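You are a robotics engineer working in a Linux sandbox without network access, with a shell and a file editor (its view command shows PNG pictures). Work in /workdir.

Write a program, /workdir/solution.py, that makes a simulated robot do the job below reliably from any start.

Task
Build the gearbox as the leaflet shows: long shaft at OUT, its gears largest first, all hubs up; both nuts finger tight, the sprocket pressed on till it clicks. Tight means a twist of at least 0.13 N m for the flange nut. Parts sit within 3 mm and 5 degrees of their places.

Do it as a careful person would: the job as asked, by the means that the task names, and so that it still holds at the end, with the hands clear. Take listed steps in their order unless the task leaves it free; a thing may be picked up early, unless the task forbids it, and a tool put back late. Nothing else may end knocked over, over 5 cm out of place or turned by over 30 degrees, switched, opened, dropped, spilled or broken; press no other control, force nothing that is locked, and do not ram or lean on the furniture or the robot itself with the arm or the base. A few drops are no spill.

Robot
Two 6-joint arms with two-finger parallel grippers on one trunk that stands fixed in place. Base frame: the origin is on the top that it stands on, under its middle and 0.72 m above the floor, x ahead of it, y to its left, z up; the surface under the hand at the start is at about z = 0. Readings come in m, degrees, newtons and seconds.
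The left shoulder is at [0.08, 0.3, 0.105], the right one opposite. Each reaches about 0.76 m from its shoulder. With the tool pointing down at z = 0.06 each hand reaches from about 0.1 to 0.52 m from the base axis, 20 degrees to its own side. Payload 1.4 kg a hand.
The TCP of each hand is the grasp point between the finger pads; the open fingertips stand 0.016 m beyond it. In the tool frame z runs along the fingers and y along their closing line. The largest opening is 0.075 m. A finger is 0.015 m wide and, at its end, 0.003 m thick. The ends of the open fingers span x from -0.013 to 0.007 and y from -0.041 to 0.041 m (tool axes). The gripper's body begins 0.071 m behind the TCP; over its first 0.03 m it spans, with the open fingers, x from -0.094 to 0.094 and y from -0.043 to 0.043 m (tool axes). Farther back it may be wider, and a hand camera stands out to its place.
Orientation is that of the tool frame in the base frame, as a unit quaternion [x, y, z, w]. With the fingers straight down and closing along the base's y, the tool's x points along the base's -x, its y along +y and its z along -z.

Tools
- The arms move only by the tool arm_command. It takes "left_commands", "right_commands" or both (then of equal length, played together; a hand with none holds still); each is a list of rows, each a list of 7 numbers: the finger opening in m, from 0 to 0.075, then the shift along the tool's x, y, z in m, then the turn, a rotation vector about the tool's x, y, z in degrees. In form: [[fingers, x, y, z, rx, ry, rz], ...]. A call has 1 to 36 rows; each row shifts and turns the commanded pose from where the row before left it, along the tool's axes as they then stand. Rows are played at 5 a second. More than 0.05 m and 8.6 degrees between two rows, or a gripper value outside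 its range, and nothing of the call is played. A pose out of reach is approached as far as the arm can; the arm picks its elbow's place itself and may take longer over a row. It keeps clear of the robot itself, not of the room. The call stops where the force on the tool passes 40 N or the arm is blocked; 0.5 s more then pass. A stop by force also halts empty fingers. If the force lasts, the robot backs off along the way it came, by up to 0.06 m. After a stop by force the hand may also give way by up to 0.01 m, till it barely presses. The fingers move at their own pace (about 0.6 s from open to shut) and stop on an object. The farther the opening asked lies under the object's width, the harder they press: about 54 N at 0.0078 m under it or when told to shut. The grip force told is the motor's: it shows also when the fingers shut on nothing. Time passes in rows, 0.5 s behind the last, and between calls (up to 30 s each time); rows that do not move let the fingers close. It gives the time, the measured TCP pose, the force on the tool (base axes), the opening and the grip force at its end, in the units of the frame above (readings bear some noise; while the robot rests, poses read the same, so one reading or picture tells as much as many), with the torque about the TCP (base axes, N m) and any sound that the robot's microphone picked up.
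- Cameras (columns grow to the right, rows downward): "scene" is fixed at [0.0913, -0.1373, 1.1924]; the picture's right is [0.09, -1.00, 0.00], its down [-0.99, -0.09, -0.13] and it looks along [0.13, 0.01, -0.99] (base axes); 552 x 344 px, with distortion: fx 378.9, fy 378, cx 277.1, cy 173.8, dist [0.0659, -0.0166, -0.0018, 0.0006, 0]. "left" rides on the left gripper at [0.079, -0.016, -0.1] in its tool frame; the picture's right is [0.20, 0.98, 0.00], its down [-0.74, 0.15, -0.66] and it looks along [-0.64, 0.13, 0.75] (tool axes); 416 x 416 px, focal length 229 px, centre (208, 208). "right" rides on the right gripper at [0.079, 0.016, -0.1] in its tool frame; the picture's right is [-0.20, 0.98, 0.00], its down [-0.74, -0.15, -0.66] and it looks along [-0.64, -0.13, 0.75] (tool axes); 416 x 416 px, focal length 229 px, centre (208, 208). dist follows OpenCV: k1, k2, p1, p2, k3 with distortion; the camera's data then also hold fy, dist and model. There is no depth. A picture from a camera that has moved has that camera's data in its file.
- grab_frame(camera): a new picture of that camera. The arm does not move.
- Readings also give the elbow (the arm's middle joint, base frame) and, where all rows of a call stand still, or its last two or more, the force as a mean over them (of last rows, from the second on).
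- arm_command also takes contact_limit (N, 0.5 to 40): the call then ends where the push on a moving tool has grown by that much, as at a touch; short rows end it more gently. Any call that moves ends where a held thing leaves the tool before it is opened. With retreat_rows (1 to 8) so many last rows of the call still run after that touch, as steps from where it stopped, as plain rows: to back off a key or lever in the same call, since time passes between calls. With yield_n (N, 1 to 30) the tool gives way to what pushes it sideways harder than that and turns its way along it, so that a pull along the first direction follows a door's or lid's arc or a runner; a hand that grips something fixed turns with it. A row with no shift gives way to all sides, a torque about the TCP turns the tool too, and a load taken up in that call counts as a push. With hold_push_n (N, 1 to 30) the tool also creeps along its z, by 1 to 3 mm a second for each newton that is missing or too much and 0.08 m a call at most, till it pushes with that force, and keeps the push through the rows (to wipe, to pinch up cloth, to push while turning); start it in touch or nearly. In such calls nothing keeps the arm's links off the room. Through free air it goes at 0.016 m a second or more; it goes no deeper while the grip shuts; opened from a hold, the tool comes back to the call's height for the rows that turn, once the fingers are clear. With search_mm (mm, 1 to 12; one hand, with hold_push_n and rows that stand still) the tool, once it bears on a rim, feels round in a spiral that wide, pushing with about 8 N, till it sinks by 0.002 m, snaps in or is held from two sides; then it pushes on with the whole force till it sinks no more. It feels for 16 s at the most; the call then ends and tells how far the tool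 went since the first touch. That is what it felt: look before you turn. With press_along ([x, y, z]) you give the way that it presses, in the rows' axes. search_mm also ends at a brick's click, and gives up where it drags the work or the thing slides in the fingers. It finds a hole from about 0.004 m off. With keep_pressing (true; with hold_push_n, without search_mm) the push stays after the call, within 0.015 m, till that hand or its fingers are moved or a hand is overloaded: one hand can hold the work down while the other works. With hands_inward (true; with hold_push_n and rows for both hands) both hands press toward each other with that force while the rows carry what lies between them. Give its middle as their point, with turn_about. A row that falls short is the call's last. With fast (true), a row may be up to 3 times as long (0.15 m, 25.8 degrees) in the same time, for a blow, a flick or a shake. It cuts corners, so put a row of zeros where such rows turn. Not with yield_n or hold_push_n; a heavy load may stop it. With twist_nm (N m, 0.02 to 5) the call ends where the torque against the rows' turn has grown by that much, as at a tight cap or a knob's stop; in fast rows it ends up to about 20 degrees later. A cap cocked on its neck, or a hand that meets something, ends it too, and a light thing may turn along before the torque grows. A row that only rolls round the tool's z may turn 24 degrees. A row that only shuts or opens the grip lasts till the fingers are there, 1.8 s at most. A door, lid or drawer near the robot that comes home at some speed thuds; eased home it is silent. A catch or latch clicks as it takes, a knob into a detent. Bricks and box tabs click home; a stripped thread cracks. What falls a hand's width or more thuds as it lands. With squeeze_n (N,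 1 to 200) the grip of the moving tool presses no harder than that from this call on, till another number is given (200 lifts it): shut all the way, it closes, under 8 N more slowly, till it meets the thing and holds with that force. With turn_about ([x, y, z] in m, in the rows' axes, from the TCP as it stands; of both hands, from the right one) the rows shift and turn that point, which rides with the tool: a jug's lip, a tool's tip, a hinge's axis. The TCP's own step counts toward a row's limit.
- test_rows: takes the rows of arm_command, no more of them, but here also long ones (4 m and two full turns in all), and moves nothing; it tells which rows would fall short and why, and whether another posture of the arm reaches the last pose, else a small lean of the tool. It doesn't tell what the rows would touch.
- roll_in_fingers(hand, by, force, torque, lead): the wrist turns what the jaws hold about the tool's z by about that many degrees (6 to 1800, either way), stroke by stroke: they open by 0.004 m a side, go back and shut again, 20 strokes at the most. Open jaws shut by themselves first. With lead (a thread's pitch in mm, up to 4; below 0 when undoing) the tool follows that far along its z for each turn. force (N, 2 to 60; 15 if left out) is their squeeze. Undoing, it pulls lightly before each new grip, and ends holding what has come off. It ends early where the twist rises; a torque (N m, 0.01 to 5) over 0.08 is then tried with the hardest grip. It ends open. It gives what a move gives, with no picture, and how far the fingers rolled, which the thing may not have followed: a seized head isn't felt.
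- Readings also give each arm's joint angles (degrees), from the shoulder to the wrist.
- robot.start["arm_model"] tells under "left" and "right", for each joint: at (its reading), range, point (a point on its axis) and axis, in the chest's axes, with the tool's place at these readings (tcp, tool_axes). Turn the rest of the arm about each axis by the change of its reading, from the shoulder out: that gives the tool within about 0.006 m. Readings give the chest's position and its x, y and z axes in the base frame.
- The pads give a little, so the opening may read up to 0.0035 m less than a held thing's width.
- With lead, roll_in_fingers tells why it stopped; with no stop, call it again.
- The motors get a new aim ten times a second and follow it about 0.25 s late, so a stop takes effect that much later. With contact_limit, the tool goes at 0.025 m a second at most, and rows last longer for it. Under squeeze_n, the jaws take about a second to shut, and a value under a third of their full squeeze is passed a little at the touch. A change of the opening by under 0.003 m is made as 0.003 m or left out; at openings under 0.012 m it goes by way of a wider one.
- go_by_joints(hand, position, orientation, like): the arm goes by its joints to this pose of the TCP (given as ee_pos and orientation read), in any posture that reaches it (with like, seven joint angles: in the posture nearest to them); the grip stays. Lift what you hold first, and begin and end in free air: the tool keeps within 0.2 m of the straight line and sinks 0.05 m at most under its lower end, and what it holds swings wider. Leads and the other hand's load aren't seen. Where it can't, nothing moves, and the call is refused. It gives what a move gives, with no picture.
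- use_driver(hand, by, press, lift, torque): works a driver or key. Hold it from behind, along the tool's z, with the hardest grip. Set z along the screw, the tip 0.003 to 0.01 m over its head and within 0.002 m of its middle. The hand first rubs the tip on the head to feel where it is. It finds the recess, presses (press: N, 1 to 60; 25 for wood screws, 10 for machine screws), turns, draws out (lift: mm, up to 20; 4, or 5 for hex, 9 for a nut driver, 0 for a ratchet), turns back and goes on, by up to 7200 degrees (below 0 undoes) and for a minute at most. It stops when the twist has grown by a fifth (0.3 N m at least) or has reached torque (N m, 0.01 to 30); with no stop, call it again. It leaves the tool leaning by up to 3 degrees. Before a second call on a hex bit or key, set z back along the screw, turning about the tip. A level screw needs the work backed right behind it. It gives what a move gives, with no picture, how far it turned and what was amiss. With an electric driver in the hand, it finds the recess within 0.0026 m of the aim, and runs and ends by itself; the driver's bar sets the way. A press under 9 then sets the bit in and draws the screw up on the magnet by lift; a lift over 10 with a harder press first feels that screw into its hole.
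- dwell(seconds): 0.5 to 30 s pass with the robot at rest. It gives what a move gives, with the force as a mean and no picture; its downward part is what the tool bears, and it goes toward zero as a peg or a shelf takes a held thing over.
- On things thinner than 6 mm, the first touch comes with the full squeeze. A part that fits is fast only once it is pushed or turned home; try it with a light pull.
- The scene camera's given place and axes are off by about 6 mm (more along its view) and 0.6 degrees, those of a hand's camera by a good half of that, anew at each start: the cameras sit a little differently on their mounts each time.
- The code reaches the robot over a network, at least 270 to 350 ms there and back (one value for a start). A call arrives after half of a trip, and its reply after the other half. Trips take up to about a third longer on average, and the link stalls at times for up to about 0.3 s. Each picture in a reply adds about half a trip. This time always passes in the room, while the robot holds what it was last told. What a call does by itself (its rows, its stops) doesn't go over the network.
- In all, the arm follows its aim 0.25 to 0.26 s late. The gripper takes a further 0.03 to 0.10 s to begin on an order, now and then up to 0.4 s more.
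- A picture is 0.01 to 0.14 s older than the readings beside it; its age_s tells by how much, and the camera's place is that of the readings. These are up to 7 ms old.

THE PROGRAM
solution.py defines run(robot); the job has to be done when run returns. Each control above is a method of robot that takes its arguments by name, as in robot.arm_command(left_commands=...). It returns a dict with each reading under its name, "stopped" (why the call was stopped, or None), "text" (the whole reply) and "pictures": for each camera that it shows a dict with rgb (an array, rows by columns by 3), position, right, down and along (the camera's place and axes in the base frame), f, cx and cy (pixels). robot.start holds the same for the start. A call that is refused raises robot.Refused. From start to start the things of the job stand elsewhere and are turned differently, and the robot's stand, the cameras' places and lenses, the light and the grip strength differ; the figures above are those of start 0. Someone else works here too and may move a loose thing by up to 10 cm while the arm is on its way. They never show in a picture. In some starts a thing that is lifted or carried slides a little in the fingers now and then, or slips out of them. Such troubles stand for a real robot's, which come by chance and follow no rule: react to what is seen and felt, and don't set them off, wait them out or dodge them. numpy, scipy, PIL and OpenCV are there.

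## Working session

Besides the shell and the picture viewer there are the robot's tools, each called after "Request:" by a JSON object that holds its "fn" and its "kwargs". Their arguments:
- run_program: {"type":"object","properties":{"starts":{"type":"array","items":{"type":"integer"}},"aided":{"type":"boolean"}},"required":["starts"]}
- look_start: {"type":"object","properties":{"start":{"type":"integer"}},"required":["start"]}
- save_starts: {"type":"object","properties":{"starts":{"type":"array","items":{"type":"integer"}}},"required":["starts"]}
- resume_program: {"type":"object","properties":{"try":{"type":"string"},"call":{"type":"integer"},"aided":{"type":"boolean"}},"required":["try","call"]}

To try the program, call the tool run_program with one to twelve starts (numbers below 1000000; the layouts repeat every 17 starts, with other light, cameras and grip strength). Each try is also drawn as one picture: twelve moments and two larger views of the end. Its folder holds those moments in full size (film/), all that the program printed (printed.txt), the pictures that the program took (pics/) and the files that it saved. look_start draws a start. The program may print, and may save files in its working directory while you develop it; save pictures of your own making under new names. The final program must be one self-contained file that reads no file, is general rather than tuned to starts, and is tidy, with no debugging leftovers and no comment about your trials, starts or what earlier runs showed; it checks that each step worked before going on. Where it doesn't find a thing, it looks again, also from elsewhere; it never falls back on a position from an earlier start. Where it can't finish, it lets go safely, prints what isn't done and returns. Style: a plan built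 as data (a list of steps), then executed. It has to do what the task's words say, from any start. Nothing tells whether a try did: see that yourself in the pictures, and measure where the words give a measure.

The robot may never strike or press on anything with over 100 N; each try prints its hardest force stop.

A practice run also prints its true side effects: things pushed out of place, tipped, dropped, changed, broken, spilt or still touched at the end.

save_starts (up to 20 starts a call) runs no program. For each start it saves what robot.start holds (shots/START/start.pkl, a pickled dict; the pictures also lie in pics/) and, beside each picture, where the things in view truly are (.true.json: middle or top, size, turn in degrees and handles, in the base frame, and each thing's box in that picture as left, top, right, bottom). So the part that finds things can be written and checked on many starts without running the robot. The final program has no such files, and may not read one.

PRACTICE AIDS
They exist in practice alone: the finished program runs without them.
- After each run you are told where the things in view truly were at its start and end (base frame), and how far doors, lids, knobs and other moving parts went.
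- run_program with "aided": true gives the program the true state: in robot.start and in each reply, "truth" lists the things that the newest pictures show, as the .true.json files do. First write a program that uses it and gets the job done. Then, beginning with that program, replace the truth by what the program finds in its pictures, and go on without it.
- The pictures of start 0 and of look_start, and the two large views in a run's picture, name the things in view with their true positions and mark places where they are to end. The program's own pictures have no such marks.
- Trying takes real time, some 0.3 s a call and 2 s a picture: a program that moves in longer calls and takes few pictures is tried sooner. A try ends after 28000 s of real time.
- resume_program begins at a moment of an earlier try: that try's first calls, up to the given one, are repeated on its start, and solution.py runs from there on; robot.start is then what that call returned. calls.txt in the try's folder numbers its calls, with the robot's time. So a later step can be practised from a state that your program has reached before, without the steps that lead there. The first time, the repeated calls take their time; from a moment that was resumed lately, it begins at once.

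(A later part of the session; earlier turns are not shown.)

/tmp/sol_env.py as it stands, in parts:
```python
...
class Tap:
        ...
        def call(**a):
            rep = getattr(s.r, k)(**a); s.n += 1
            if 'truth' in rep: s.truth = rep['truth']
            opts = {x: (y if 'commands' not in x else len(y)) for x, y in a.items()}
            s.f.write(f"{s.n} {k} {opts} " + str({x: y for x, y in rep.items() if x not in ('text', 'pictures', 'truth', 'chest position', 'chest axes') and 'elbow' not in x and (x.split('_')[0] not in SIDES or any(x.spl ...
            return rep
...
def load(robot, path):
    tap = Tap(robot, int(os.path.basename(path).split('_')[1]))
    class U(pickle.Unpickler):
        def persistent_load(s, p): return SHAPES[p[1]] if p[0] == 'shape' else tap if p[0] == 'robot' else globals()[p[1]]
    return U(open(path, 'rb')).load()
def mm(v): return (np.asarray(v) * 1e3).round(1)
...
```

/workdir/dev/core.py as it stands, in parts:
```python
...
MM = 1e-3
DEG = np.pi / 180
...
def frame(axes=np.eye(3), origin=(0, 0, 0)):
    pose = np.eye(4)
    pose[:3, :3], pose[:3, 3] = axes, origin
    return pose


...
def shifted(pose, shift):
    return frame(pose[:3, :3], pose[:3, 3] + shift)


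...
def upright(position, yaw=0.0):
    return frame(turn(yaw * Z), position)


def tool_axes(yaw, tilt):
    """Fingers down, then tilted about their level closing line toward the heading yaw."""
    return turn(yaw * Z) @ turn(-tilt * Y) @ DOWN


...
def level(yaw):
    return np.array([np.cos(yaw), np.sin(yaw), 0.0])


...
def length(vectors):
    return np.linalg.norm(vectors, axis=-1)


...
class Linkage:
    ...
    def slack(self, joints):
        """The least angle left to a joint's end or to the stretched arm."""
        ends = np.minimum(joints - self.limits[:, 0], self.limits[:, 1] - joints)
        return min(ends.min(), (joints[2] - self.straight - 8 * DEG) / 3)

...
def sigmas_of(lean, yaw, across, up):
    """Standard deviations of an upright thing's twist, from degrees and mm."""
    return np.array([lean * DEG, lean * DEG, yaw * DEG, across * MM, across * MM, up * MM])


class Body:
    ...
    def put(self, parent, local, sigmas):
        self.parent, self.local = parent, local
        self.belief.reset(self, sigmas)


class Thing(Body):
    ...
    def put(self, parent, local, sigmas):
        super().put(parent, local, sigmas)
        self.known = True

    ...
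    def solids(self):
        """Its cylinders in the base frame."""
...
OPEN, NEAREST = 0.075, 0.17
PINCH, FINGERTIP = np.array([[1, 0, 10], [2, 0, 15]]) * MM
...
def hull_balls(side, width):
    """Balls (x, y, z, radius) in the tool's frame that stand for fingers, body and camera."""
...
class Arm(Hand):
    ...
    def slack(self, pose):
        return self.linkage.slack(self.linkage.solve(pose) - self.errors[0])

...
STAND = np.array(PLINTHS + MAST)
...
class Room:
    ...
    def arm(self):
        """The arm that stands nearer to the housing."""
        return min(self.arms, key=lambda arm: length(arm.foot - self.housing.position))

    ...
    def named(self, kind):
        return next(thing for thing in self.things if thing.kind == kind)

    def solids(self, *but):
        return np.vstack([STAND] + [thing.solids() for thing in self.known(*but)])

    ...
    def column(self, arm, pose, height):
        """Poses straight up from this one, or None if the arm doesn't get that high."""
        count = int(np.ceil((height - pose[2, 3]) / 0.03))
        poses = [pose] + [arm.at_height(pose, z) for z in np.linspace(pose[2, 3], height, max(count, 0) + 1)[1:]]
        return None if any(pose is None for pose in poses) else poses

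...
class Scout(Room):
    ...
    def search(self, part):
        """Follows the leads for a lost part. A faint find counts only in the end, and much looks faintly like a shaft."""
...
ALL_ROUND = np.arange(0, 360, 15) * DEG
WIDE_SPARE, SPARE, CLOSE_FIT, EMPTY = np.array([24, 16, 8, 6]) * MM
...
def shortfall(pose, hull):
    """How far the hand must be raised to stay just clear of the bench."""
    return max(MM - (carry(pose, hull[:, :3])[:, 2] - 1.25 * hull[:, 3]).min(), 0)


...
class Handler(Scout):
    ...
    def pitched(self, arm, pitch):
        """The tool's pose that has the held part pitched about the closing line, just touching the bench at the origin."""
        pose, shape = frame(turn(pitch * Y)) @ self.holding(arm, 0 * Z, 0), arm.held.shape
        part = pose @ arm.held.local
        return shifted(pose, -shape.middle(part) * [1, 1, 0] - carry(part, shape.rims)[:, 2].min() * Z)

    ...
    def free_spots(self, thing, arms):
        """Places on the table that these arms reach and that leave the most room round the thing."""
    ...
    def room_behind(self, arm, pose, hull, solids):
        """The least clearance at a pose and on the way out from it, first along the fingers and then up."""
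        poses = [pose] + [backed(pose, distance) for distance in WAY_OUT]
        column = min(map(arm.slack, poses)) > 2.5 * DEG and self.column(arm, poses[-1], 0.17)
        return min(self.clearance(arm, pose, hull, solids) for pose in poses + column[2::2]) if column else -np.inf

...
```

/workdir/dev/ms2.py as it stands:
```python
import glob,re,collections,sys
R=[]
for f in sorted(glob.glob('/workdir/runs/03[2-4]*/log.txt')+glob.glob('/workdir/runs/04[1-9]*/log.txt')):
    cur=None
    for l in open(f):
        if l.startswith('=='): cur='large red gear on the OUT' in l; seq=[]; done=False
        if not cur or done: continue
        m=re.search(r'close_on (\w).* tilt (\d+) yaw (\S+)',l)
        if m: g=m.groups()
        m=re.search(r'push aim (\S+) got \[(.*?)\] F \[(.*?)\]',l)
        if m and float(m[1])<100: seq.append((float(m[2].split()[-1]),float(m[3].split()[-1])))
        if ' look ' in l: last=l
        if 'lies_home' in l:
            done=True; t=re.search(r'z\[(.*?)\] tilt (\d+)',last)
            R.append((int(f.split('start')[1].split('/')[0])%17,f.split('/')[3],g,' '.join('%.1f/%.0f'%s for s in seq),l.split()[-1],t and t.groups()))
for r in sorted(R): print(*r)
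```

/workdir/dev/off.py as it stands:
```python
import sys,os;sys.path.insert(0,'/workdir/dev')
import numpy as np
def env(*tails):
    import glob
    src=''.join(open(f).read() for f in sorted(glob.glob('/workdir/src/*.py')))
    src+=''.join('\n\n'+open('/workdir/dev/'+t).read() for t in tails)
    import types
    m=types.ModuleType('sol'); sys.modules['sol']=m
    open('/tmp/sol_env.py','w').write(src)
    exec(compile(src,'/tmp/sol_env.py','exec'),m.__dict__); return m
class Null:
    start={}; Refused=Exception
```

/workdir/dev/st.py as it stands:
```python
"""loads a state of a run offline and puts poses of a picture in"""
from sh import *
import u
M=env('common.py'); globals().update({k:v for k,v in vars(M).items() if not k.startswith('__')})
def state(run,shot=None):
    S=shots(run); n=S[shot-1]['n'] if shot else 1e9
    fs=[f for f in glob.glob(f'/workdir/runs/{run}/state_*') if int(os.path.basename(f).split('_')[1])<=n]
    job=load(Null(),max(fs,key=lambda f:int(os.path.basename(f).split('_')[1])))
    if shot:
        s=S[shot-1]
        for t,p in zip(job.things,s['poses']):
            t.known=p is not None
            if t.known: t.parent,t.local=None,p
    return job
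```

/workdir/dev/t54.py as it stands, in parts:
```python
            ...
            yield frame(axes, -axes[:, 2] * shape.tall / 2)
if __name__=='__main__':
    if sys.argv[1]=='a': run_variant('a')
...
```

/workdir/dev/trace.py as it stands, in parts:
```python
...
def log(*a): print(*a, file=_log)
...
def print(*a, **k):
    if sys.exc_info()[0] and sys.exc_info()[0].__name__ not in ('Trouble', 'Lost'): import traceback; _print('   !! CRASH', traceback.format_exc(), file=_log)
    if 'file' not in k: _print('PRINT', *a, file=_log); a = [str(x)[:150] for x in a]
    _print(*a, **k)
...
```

```bash
cd /workdir; awk '/^== bridge/{p=1} p' runs/042_start133/log.txt | sed 's/  */ /g' | cut -c1-170 | head -34; python dev/ms2.py | grep 042_
```

```text
== bridge 737.3 call 366
 368 look l90 [True] bridge [ 0.9 0.2 119.8 -232.9 99. 0.4] at [220.8 349.3 0.2] true [229. 352.] z[ 0. 12.] tilt 0 yaw -16.0
 371 look l91 [True] bridge [ 0.8 0.1 119.7 -233. 98.9 0.4] at [220.6 349.3 0.2] true [229. 352.] z[ 0. 12.] tilt 0 yaw -16.0
 373 close_on left bridge w 37.5 tilt 0 yaw -17 at [220.6 349.3 0.2]
 377 look l92 [True] bridge [ 7.2 1.1 -179.5 0.5 -0.1 157.8] at [311.4 112.5 157.7] true [322. 117.] z[153. 172.] tilt 5 yaw 45.0
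 381 look l93 [True] bridge [ -0.1 0.1 -179.9 -0.1 -0.6 147.2] at [310.6 112.6 147.1] true [322. 117.] z[145. 158.] tilt 0 yaw 45.0
 382 push aim 134.9 got [ 0.3 -0.1 179.9 0.8 0.3 136.3] F [ 0.2 -0.7 -2. ]
 383 push aim 104.9 got [ -0.2 -0. 179.7 0.4 -1. 109.9] F [ 2.3 -0.4 0.6]
 387 look l94 [True] bridge [ 0.8 1.6 179.7 -0.1 -0.5 112.6] at [310.6 112.7 112.5] true [322. 116.] z[109. 121.] tilt 0 yaw 45.0
 387 lies_home False
 396 press [-41.4 -39.4 125.7]
 397 look l95 [True] bridge [ 1.5 1.4 179.5 0.4 -1.5 112.9] at [310.3 111.6 112.8] true [322. 116.] z[109. 121.] tilt 0 yaw 45.0
 397 lies_home False
 402 press [-41.9 -40.4 125.8]
 403 look l96 [True] bridge [ 0.9 1.3 179.4 0.1 -1.4 113.1] at [310.2 111.8 113.1] true [322. 116.] z[109. 121.] tilt 0 yaw 45.0
 403 lies_home False
 409 press [-42.1 -40. 126. ]
 410 look l97 [True] bridge [ 0.7 1.5 179.4 0.1 -1.3 113.3] at [310.2 111.9 113.3] true [322. 116.] z[109. 121.] tilt 0 yaw 45.0
 410 lies_home False
 417 press [-42. -39.9 126.3]
PRINT bridge: the bridge does not lie on the posts
 423 look l98 [True] bridge [ 1. 1.4 179.4 0. -1.4 113.5] at [310.1 111.8 113.5] true [322. 116.] z[109. 121.] tilt 0 yaw 45.0
 423 lies_home False
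 430 press [-42.1 -39.9 126.5]
 431 look l99 [True] bridge [ 0.8 1.3 179.3 0. -1.3 113.5] at [310.2 111.8 113.4] true [322. 116.] z[109. 121.] tilt 0 yaw 45.0
 431 lies_home False
 436 press [-42.1 -39.9 126.4]
 437 look l100 [True] bridge [ 0.9 1.4 179.4 0.1 -1.2 113.5] at [310.3 111.9 113.4] true [322. 116.] z[109. 121.] tilt 0 yaw 45.0
 437 lies_home False
 442 press [-42. -39.8 126.4]
 443 look l101 [True] bridge [ 0.8 1.4 179.4 -0. -1.2 113.2] at [310.2 111.9 113.1] true [322. 116.] z[109. 121.] tilt 0 yaw 45.0
 443 lies_home False
 447 press [-42.1 -39.8 126.2]
PRINT bridge: the bridge does not lie on the posts
3 042_start122 ('l', '35', '-180') 40.6/4 39.3/3 39.5/2 40.8/3 38.9/5 39.2/2 True ('31. 50.', '0')
4 042_start123 ('l', '35', '-75') 40.0/4 36.0/2 True ('31. 50.', '0')
5 042_start124 ('l', '35', '-75') 36.6/1 True ('31. 50.', '0')
6 042_start125 ('l', '35', '-75') 40.6/6 37.6/1 38.1/-1 40.9/2 37.5/1 40.9/4 True ('31. 50.', '0')
7 042_start126 ('r', '35', '-75') 38.3/3 38.2/2 40.8/5 37.6/2 40.6/5 37.4/3 True ('31. 50.', '0')
8 042_start127 ('l', '35', '-60') 35.2/1 True ('31. 50.', '0')
9 042_start128 ('l', '35', '45') 40.2/3 38.4/2 38.4/1 40.3/2 37.9/3 38.4/2 True ('31. 50.', '0')
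10 042_start129 ('l', '35', '-75') 37.2/-0 True ('31. 50.', '0')
11 042_start130 ('l', '35', '-75') 39.6/4 36.0/1 True ('31. 50.', '0')
12 042_start131 ('l', '35', '-75') 36.8/1 True ('31. 50.', '0')
13 042_start132 ('r', '35', '-30') 36.7/1 True ('31. 50.', '0')
14 042_start133 ('l', '40', '-105') 32.5/-2 True ('31. 50.', '0')
```

```bash
cd /workdir/dev; python sh.py 3 208 1.3 042_start133:93:5:0 042_start133:94:5:0 042_start133:98:5:0; cat > ms3.py <<'E'
import glob,re,collections,sys,numpy as np
R=collections.defaultdict(list)
for f in sorted(glob.glob('/workdir/runs/03[2-4]*/log.txt')+glob.glob('/workdir/runs/04[1-9]*/log.txt')):
    done=set()
    for l in open(f):
        if l.startswith('=='): cur=re.sub(r' [\d.]+ call.*','',l[3:]).strip(); first=True
        if ' look ' in l: last=l
        if 'lies_home' in l and first:
            first=False; m=re.search(r'\] [a-z ]+ \[(.*?)\] at',last); t=re.search(r'z\[(.*?)\] tilt (\d+)',last)
            if m and t:
                v=np.array(m[1].split(),float); R[cur].append((v[5]-float(t[1].split()[0]),np.hypot(*v[:2])-float(t[2]),int(t[2])))
for k,v in R.items():
    v=np.array(v); v=v[v[:,2]<=1]; print(k,len(v),'dz',np.percentile(v[:,0],[0,10,50,90,100]).round(1),'lean',np.percentile(v[:,1],[50,90,100]).round(1))
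E
python ms3.py
```

```text
bearing on the OUT side 41 dz [0.4 0.7 0.9 1.2 1.5] lean [0.7 1.3 1.9]
bearing on the IN side 43 dz [0.2 0.4 0.8 1.1 1.3] lean [1.  1.5 2.2]
short shaft on the IN side 45 dz [0.  0.3 1.1 1.5 1.9] lean [0.2 0.4 0.6]
long shaft on the OUT side 44 dz [0.3 0.7 1.4 1.8 2.1] lean [0.2 0.5 1.2]
small red gear on the IN side 44 dz [-0.4 -0.1  0.8  1.5  2.1] lean [0.9 1.4 1.6]
large red gear on the OUT side 37 dz [-1.  -0.3  0.1  0.5  1.3] lean [1.6 2.3 3. ]
small yellow gear on the IN side 45 dz [1.1 1.8 2.8 3.5 3.9] lean [2.2 2.9 3.2]
large yellow gear on the OUT side 45 dz [ 1.2  1.7  2.4  3.  35.9] lean [1.8 2.7 4.1]
large blue gear on the IN side 44 dz [0.  1.  1.5 2.2 2.9] lean [0.9 1.7 2.4]
small blue gear on the OUT side 44 dz [-0.4  0.   0.9  1.6  2.5] lean [1.  1.9 2.4]
large green gear on the IN side 45 dz [0.3 0.6 1.  1.9 2.5] lean [0.7 1.6 2. ]
small green gear on the OUT side 44 dz [-0.9 -0.5  0.1  0.7  1.6] lean [1.8 2.3 2.8]
bridge 45 dz [0.7 1.8 2.1 2.8 3.6] lean [0.6 1.2 1.8]
sprocket on the OUT side 40 dz [0.7 0.8 1.1 1.4 1.6] lean [0.3 0.5 0.7]
```

View /workdir/v/b.png

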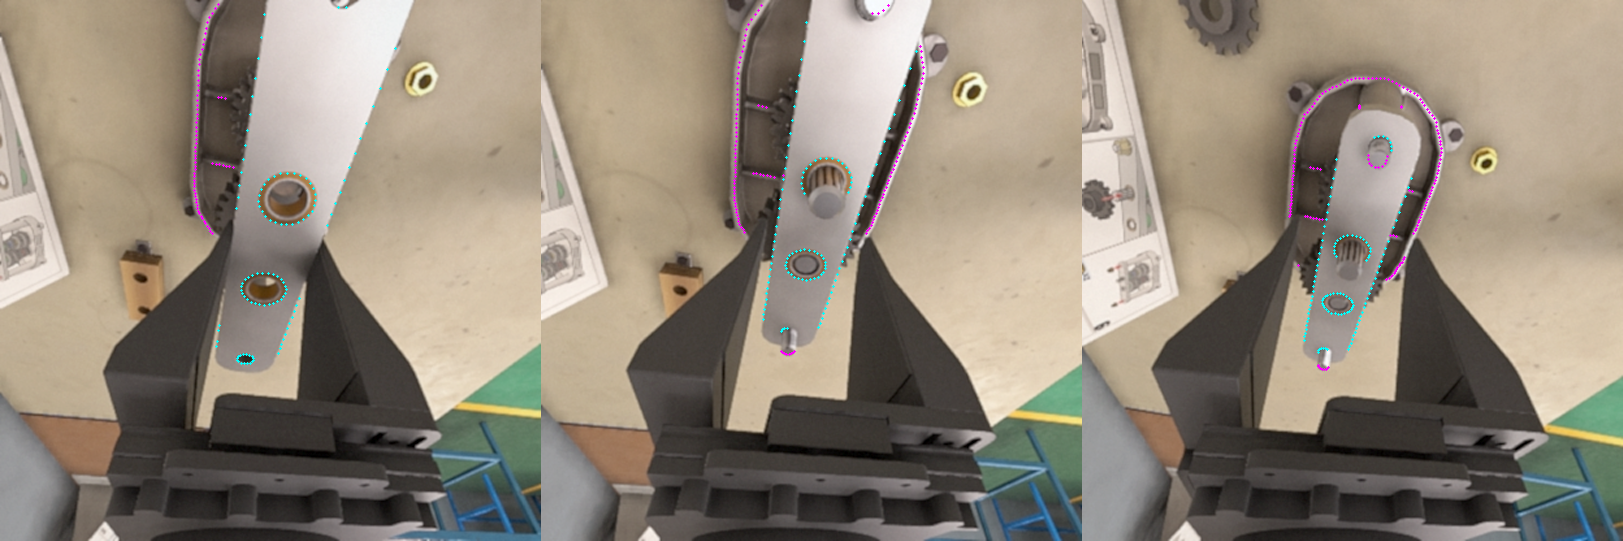

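```bash
cd /workdir; grep -h "stroke True.*stop True" runs/03[2-4]*/log.txt runs/04[1-9]*/log.txt | python -c "
import sys,re,numpy as np
v=np.array([[float(x) for x in re.search(r'turned (\S+) stop True h (\S+)',l).groups()] for l in sys.stdin]); print(len(v),np.percentile(v[:,1],[0,10,50,90,97,100]),np.sort(v[:,1])[-8:]); print(np.histogram(v[:,0],[0,10,15,20,25,30,40,60,90,130]))"
for f in runs/04[12]*/log.txt; do awk '/^==/{if(n)printf "%d ",n; n=0} / stroke /{n++}' $f; done; echo; sed -n '/^class Thing/,/^class /p' src/d_belief.py; awk '/^== large yellow/{p=1} /^== large blue/{p=0} p' runs/042_start123/log.txt | grep -E "inspect|pick_fallen|put_down|PRINT|~~|adopt large yellow|close_on" | sed 's/  */ /g; s/large yellow gear//' | cut -c1-170
```

```text
183 [121.4   121.9   122.3   122.7   123.308 129.1  ] [123.1 123.2 123.4 123.8 123.9 124.  126.  129.1]
(array([92,  1,  0,  0,  0,  1,  6, 79,  4]), array([  0,  10,  15,  20,  25,  30,  40,  60,  90, 130]))
19 19 19 19 19 19 19 19 19 19 19 19 19 19 19 19 19 19 19 19 19 19 19 19 19 19 19 19 19 19 19 19 19 19 19 19 19 19 19 19 19 19 19 19 19 19 
class Thing(Body):
    def __init__(self, belief, kind):
        super().__init__(belief, np.eye(4), np.zeros(6))
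        self.kind, self.shape = kind, SHAPES[kind]
        self.known = self.dropped = self.fallen = False

    def put(self, parent, local, sigmas):
        super().put(parent, local, sigmas)
        self.known = True

    @property
    def leaning(self):
        return lean_of(self.pose) > 20 * DEG

    @property
    def may_have_fallen(self):
        return self.shape.fallen and (self.dropped or self.shape.slender)

    def solids(self):
        """Its cylinders in the base frame."""
        if self.leaning:
            points = carry(self.pose, self.shape.rims)
            return np.c_[points[:, :2], np.full(len(points), 3 * MM), points[:, 2] - 3 * MM, points[:, 2] + 3 * MM]
        solids = np.reshape(self.shape.solids, (-1, 5)) * MM
        middles = carry(self.pose, np.c_[solids[:, :2], solids[:, 3:].mean(1)])
        halves = (solids[:, 4] - solids[:, 3]) / 2
        return np.c_[middles[:, :2], solids[:, 2], middles[:, 2] - halves, middles[:, 2] + halves]


class Hand:
 233 close_on left  w 25.1 tilt 15 yaw -75 at [129.8 31.5 0.2]
 ~~ 234 {'heard': 'thud', 'stopped in row 13 (left hand)': 'the held thing left the tool; the commanded pose is now the measured one'} stopped in row 13 (left hand): the 
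PRINT  on the OUT side: the left arm was stopped: stopped in row 13 (left hand): the held thing left the tool; the commanded pose is now the measured one
 246 inspect  at [338.6 71.1 147.1] -> False fallen True lean 172 score 0.50 [310. 31.9 11.2] 
 257 pick_fallen left  w 63.7 lean 178 alpha -135 at [307.4 37.1 37.2] true [292. 34.] z[26. 48.] tilt 178 yaw 78.0
 265 put_down [280. 20. 0.] yaw -45 pitch 182 tilt 45
 274 inspect  at [282. 18. 0.] -> False fallen False lean 175 score 0.57 [281.7 18.7 10.7] true [267. 16.] z[ 0. 19.] tilt 180 yaw 10.0
 284 pick_fallen left  w 63.7 lean 178 alpha -134 at [281. 25.3 38.6] true [265. 22.] z[28. 48.] tilt 179 yaw 9.0
 292 put_down [280. 20. 0.] yaw -45 pitch 182 tilt 45
 301 inspect  at [282.2 17.8 0. ] -> False fallen False lean 173 score 0.57 [282.7 19.6 11.1] 
 311 pick_fallen left  w 63.7 lean 179 alpha -135 at [280.4 22.6 37.8] true [267. 20.] z[27. 47.] tilt 179 yaw -64.0
 319 put_down [280. 20. 0.] yaw -45 pitch 182 tilt 45
 328 inspect  at [281.1 17.2 0. ] -> False fallen False lean 175 score 0.59 [282.9 15.7 10.7] true [268. 13.] z[ 0. 19.] tilt 180 yaw -137.0
 338 pick_fallen left  w 63.2 lean 178 alpha -135 at [282.8 22.4 35.5] true [267. 19.] z[24. 46.] tilt 178 yaw -137.0
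 346 put_down [280. 20. 0.] yaw -45 pitch 182 tilt 46
 355 inspect  at [280.9 18. 0. ] -> False fallen False lean 171 score 0.56 [280.7 17.6 11.4] true [267. 15.] z[ 0. 19.] tilt 180 yaw 157.0
 364 pick_fallen left  w 63.7 lean 177 alpha -134 at [280.9 22.2 36.5] true [265. 19.] z[26. 46.] tilt 179 yaw 157.0
 372 put_down [280. 20. 0.] yaw -45 pitch 182 tilt 45
 380 inspect  at [280.6 19. 0. ] -> False fallen False lean 176 score 0.59 [280.6 19.6 10.5] true [266. 18.] z[ 0. 19.] tilt 180 yaw 86.0
 388 pick_fallen left  w 63.7 lean 178 alpha -134 at [279.8 23.6 38.5] true [265. 21.] z[27. 48.] tilt 179 yaw 86.0
 395 put_down [280. 20. 0.] yaw -45 pitch 182 tilt 45
PRINT  on the OUT side: the large yellow gear does not stay upright
 408 inspect  at [280.8 18.3 0. ] -> False fallen False lean 172 score 0.57 [281.1 18.7 11.3] 
 418 pick_fallen left  w 63.7 lean 178 alpha -134 at [280.5 22.6 37.2] true [266. 21.] z[26. 47.] tilt 179 yaw 10.0
 426 put_down [280. 20. 0.] yaw -45 pitch 182 tilt 46
 434 inspect  at [280.3 19.2 0. ] -> False fallen False lean 173 score 0.57 [281.2 19.8 11. ] true [267. 18.] z[ 0. 19.] tilt 180 yaw -58.0
 443 pick_fallen left  w 63.7 lean 178 alpha -135 at [279.3 21.8 36.2] true [264. 20.] z[24. 46.] tilt 178 yaw -58.0
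 451 put_down [280. 20. 0.] yaw -45 pitch 182 tilt 45
 460 inspect  at [281.8 19.2 0. ] -> False fallen False lean 172 score 0.57 [282.4 19.4 11.1] true [269. 17.] z[ 0. 19.] tilt 180 yaw -119.0
 473 pick_fallen left  w 63.7 lean 178 alpha -137 at [277.5 22.4 38.5] true [267. 22.] z[27. 48.] tilt 178 yaw -119.0
 481 put_down [280. 20. 0.] yaw -45 pitch 182 tilt 46
 490 inspect  at [280.9 19.3 0. ] -> False fallen False lean 172 score 0.58 [284.7 16.7 11.1] true [270. 15.] z[ 0. 19.] tilt 180 yaw 175.0
 502 pick_fallen left  w 63.7 lean 179 alpha -136 at [280. 19.2 39.8] true [268. 18.] z[29. 49.] tilt 179 yaw 175.0
 509 put_down [140. -20. 8.7] yaw 45 pitch -76 tilt 58
 512 adopt  True [162.1 16.1]
 512 inspect  at [140.2 -20.2 0. ] -> True fallen False lean 0 score 0.00 [0. 0. 9.5] true [148. 14.] z[ 0. 19.] tilt 0 yaw 85.0
 519 close_on left  w 24.8 tilt 15 yaw -75 at [163.8 15.7 0.2]
```

```bash
cd /workdir/dev; cat common.py | head -80; cat rp.py
```

```text
# ---------------- dev helpers
import pickle, os, sys, time
np.set_printoptions(precision=2, suppress=True, linewidth=170)
KIND = {'ball bearing': 'bearing', 'short input shaft': 'short shaft', 'long output shaft': 'long shaft', 'bearing bridge': 'bridge', 'flange nut': 'nut', 'drive sprocket': 'sprocket'}
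def kind_of(n): return KIND.get(n, n.replace('-hubbed', ''))
class Tap:
    """counts calls and logs replies"""
    def __init__(s, robot, n=0):
        s.r = robot; s.start = robot.start; s.Refused = robot.Refused; s.n = n; s.truth = robot.start.get('truth'); s.f = open('replies.txt', 'a')
    def __getattr__(s, k):
        if k.startswith('__'): raise AttributeError(k)
        def call(**a):
            rep = getattr(s.r, k)(**a); s.n += 1
            if 'truth' in rep: s.truth = rep['truth']
            opts = {x: (y if 'commands' not in x else len(y)) for x, y in a.items()}
            s.f.write(f"{s.n} {k} {opts} " + str({x: y for x, y in rep.items() if x not in ('text', 'pictures', 'truth', 'chest position', 'chest axes') and 'elbow' not in x and (x.split('_')[0] not in SIDES or any(x.split('_')[0] in str(z) for z in (*a, *[v for v in a.values() if isinstance(v, str)])))}) + '\n'); s.f.flush()
            return rep
        return call
    def __getstate__(s): return {'n': s.n}
    def __setstate__(s, d): s.__dict__.update(d)
def by_truth(room, truth):
    T = {}
    for t in truth: T.setdefault(kind_of(t['name']), []).append(t)
    a, b = (np.array(T[k][0]['centre']) * [1, 1, 0] for k in ('long shaft', 'short shaft'))
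    yaw = round((heading(b - a) / DEG - 90) / 45) * 45 * DEG
    room.rack.put(None, upright((a + b) / 2, yaw), sigmas_of(.05, 1, 2, .2))
    h = (a + b) / 2 - turn(yaw * Z) @ [.115, .2, 0]
    room.housing.put(None, upright(h, yaw), sigmas_of(.02, .5, 2, .1))
    room.leaflet.put(None, upright(h + .185 * level(yaw), yaw), sigmas_of(.1, 5, 30, 1))
    for th in room.things[3:]:
        t = T[th.kind].pop()
        th.put(None, upright([*t['centre'][:2], t['foot_top_z'][0]], (t['yaw'] - (90 if th.kind == 'bridge' else 0)) * DEG), sigmas_of(.3, 30 if th.kind in ('nut', 'sprocket') else 2 if th.kind == 'bridge' else 0, 2, .3))
SHOTS = []
_pic, _sight = Room.picture, Room.sight
def pic2(s, arm):
    v = _pic(s, arm); SHOTS.append(dict(n=s.robot.n, side=arm.side, seen=[])); return v
def sight2(s, arm, view, thing, *a):
    r = _sight(s, arm, view, thing, *a)
    SHOTS[-1]['seen'].append((s.things.index(thing), r))
    SHOTS[-1].update(cam=arm.camera.pose, tool=arm.pose, told=arm.told, width=arm.width, errors=arm.errors.copy(), held=arm.held and s.things.index(arm.held),
                     poses=[t.pose if t.known else None for t in s.things], truth=s.robot.truth)
    return r
Room.picture, Room.sight = pic2, sight2
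def save(job, tag):
    class P(pickle.Pickler):
        def persistent_id(s, o):
            if isinstance(o, Shape): return ('shape', next(k for k, v in SHAPES.items() if v is o))
            if isinstance(o, Tap): return ('robot', '')
            if isinstance(o, type) and o.__name__ in globals() and globals()[o.__name__] is o and o.__module__ == Room.__module__: return ('class', o.__name__)
    P(open(f'state_{job.robot.n}_{tag}.pkl', 'wb')).dump(job)
    pickle.dump(SHOTS, open('shots.pkl', 'wb'))
def load(robot, path):
    tap = Tap(robot, int(os.path.basename(path).split('_')[1]))
    class U(pickle.Unpickler):
        def persistent_load(s, p): return SHAPES[p[1]] if p[0] == 'shape' else tap if p[0] == 'robot' else globals()[p[1]]
    return U(open(path, 'rb')).load()
def mm(v): return (np.asarray(v) * 1e3).round(1)
def tw(t): return np.r_[t[:3] / DEG, t[3:] / MM].round(1)
"""rp.py RUN a b : short replies"""
import sys,re,ast
for l in open(f'/workdir/runs/{sys.argv[1]}/replies.txt'):
    n=int(l.split()[0])
    if int(sys.argv[2])<=n<=int(sys.argv[3]):
        k=l.split()[1]; i=l.index('} {'); o=l[l.index('{'):i+1]; d=eval(l[i+2:].replace('array','list'))
        out=[f"{x.replace('left_','l').replace('right_','r')}={y}" for x,y in d.items() if any(w in x for w in ('ee_pos','contact_force','width','grasp_force','angles')) or x=='stopped' and y]
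        print(n,k[:4],o.replace('_commands',''),' '.join(out).replace('contact_force','F').replace('grasp_force','g').replace('joint angles','q').replace(', ',' ')[:190])
```

```bash
cd /workdir/dev; cat > t56.py <<'E'
from st import *
def hold(job,arm,part,alpha):
    axes=tool_axes(0,alpha*DEG).T
    part.put(arm,frame(axes,PINCH*[1,0,1]-axes[:,2]*part.shape.tall*.3),sigmas_of(1,1,1,1)); arm.held=part; arm.width=2*part.shape.solids[0][2]*MM
if __name__=='__main__':
  job=state('042_start123',None)
  job=load(Null(),sorted(glob.glob('/workdir/runs/042_start123/state_*_7.pkl'))[0]); part=job.named('large yellow gear'); arm=job.arms[0]
  for alpha in (-134,134):
    hold(job,arm,part,alpha); hull=hull_balls(arm.side,min(arm.width+WIDE_SPARE,OPEN))
    for pitch in np.sign(alpha)*np.array([76,72,68,64]):
        pose=job.pitched(arm,pitch*DEG); drop=shortfall(pose,hull); row=[]
        for r in np.arange(.14,.66,.04):
            n=0
            for yaw in ALL_ROUND:
                p=upright(arm.foot+r*level(-30*DEG)+drop*Z,yaw)@pose
                if arm.slack(p)>4*DEG and job.column(arm,p,.17) and job.room_behind(arm,p,hull,STAND)>4*MM: n+=1
            row.append(n)
        print(alpha,pitch,'tilt %.0f drop %.0f'%(np.arccos(-pose[2,2])/DEG,drop/MM),row)
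  print(np.arange(.14,.66,.04).round(2)); print([(mm(s[:2]).tolist(),round(length(s-arm.foot),2)) for s in job.free_spots(part,[job.arm,arm])])
E
python t56.py
```

```text
-134 -76 tilt 58 drop 4 [0, 0, 0, 0, 0, 0, 0, 0, 0, 0, 0, 0, 0]
-134 -72 tilt 62 drop 13 [0, 0, 0, 0, 0, 0, 0, 0, 0, 0, 0, 0, 0]
-134 -68 tilt 66 drop 22 [0, 0, 0, 0, 0, 0, 0, 0, 0, 0, 0, 0, 0]
-134 -64 tilt 70 drop 31 [0, 0, 0, 0, 0, 0, 0, 0, 0, 0, 0, 0, 0]
134 76 tilt 58 drop 8 [0, 0, 0, 4, 9, 9, 9, 9, 9, 9, 9, 7, 2]
134 72 tilt 62 drop 18 [0, 0, 0, 4, 7, 9, 9, 9, 9, 9, 9, 8, 2]
134 68 tilt 66 drop 28 [0, 0, 0, 2, 6, 9, 9, 9, 9, 9, 9, 8, 3]
134 64 tilt 70 drop 39 [0, 0, 0, 2, 4, 6, 9, 9, 9, 9, 9, 8, 3]
[0.14 0.18 0.22 0.26 0.3  0.34 0.38 0.42 0.46 0.5  0.54 0.58 0.62]
[([260.0, 60.0], np.float64(0.31)), ([280.0, 20.0], np.float64(0.36)), ([220.0, 60.0], np.float64(0.29)), ([240.0, 20.0], np.float64(0.33)), ([200.0, 20.0], np.float64(0.31)), ([220.0, -20.0], np.float64(0.36)), ([160.0, 40.0], np.float64(0.28)), ([180.0, -20.0], np.float64(0.34)), ([140.0, 0.0], np.float64(0.31)), ([140.0, -40.0], np.float64(0.35)), ([220.0, 240.0], np.float64(0.17)), ([220.0, 360.0], np.float64(0.17)), ([200.0, 400.0], np.float64(0.17)), ([160.0, 440.0], np.float64(0.17)), ([240.0, 300.0], np.float64(0.18)), ([140.0, 480.0], np.float64(0.2))]
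```

```bash
cd /workdir/dev; cat > t57.py <<'E'
from t56 import *
job=load(Null(),sorted(glob.glob('/workdir/runs/042_start123/state_*_7.pkl'))[0]); part=job.named('large yellow gear'); arm=job.arms[0]
print(arm.errors[0]/DEG, arm.linkage.limits.T/DEG)
R=np.arange(.10,.62,.04); print(R.round(2))
hull=hull_balls(arm.side,OPEN)
for tilt in (-30,-38,-46,-52,-58,-62,-66):
    row=[]
    for r in R:
        best=(-99,0,0); n=0
        for aside in np.arange(-180,180,5):
            p=frame(tool_axes((-30+aside)*DEG,tilt*DEG),arm.foot+r*level(-30*DEG)); p=shifted(p,max(shortfall(p,hull),.02)*Z)
            s=arm.slack(p)/DEG
            if s>0:
                ok=job.room_behind(arm,p,hull,STAND)>4*MM; n+=ok and s>4
                if ok: best=max(best,(s,aside,0))
        row.append('%2d/%2.0f@%-4d'%(n,*best[:2]) if best[0]>0 else '   -      ')
    print(tilt,'z%.0f'%(p[2,3]/MM),*row)
E
python t57.py
```

```text
[ 0.55 -0.6   1.28 -3.07  1.15 -0.88] [[-173.   -88.   -88.  -177.7  -85.  -114.5]
 [ 148.   118.    85.    -2.3   85.   114.5]]
[0.1  0.14 0.18 0.22 0.26 0.3  0.34 0.38 0.42 0.46 0.5  0.54 0.58]
-30 z20  5/19@35   19/23@70   32/32@-100 35/36@105  28/36@105  23/33@105  20/30@105  17/27@105  12/23@105  10/20@-110  7/15@-110  2/10@-115    -      
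-38 z20    -        2/17@60   16/30@-100 30/36@105  26/37@110  22/34@-110 18/30@-110 16/27@-110 13/24@-110 10/21@-110  6/15@-110  3/12@-115    -      
-46 z20    -          -        2/19@80   24/37@110  22/38@-115 18/34@110  17/32@110  14/29@-110 11/25@-110  8/21@110   5/16@-110  3/12@-115    -      
-52 z30    -          -          -          -          -          -          -          -          -          -          -          -          -      
-58 z42    -          -          -          -        2/26@125   1/20@125   1/12@125   1/ 6@125     -          -          -          -          -      
-62 z49    -          -          -          -          -          -          -          -          -          -          -          -          -      
-66 z57    -          -          -          -          -          -          -          -          -          -          -          -          -      
```

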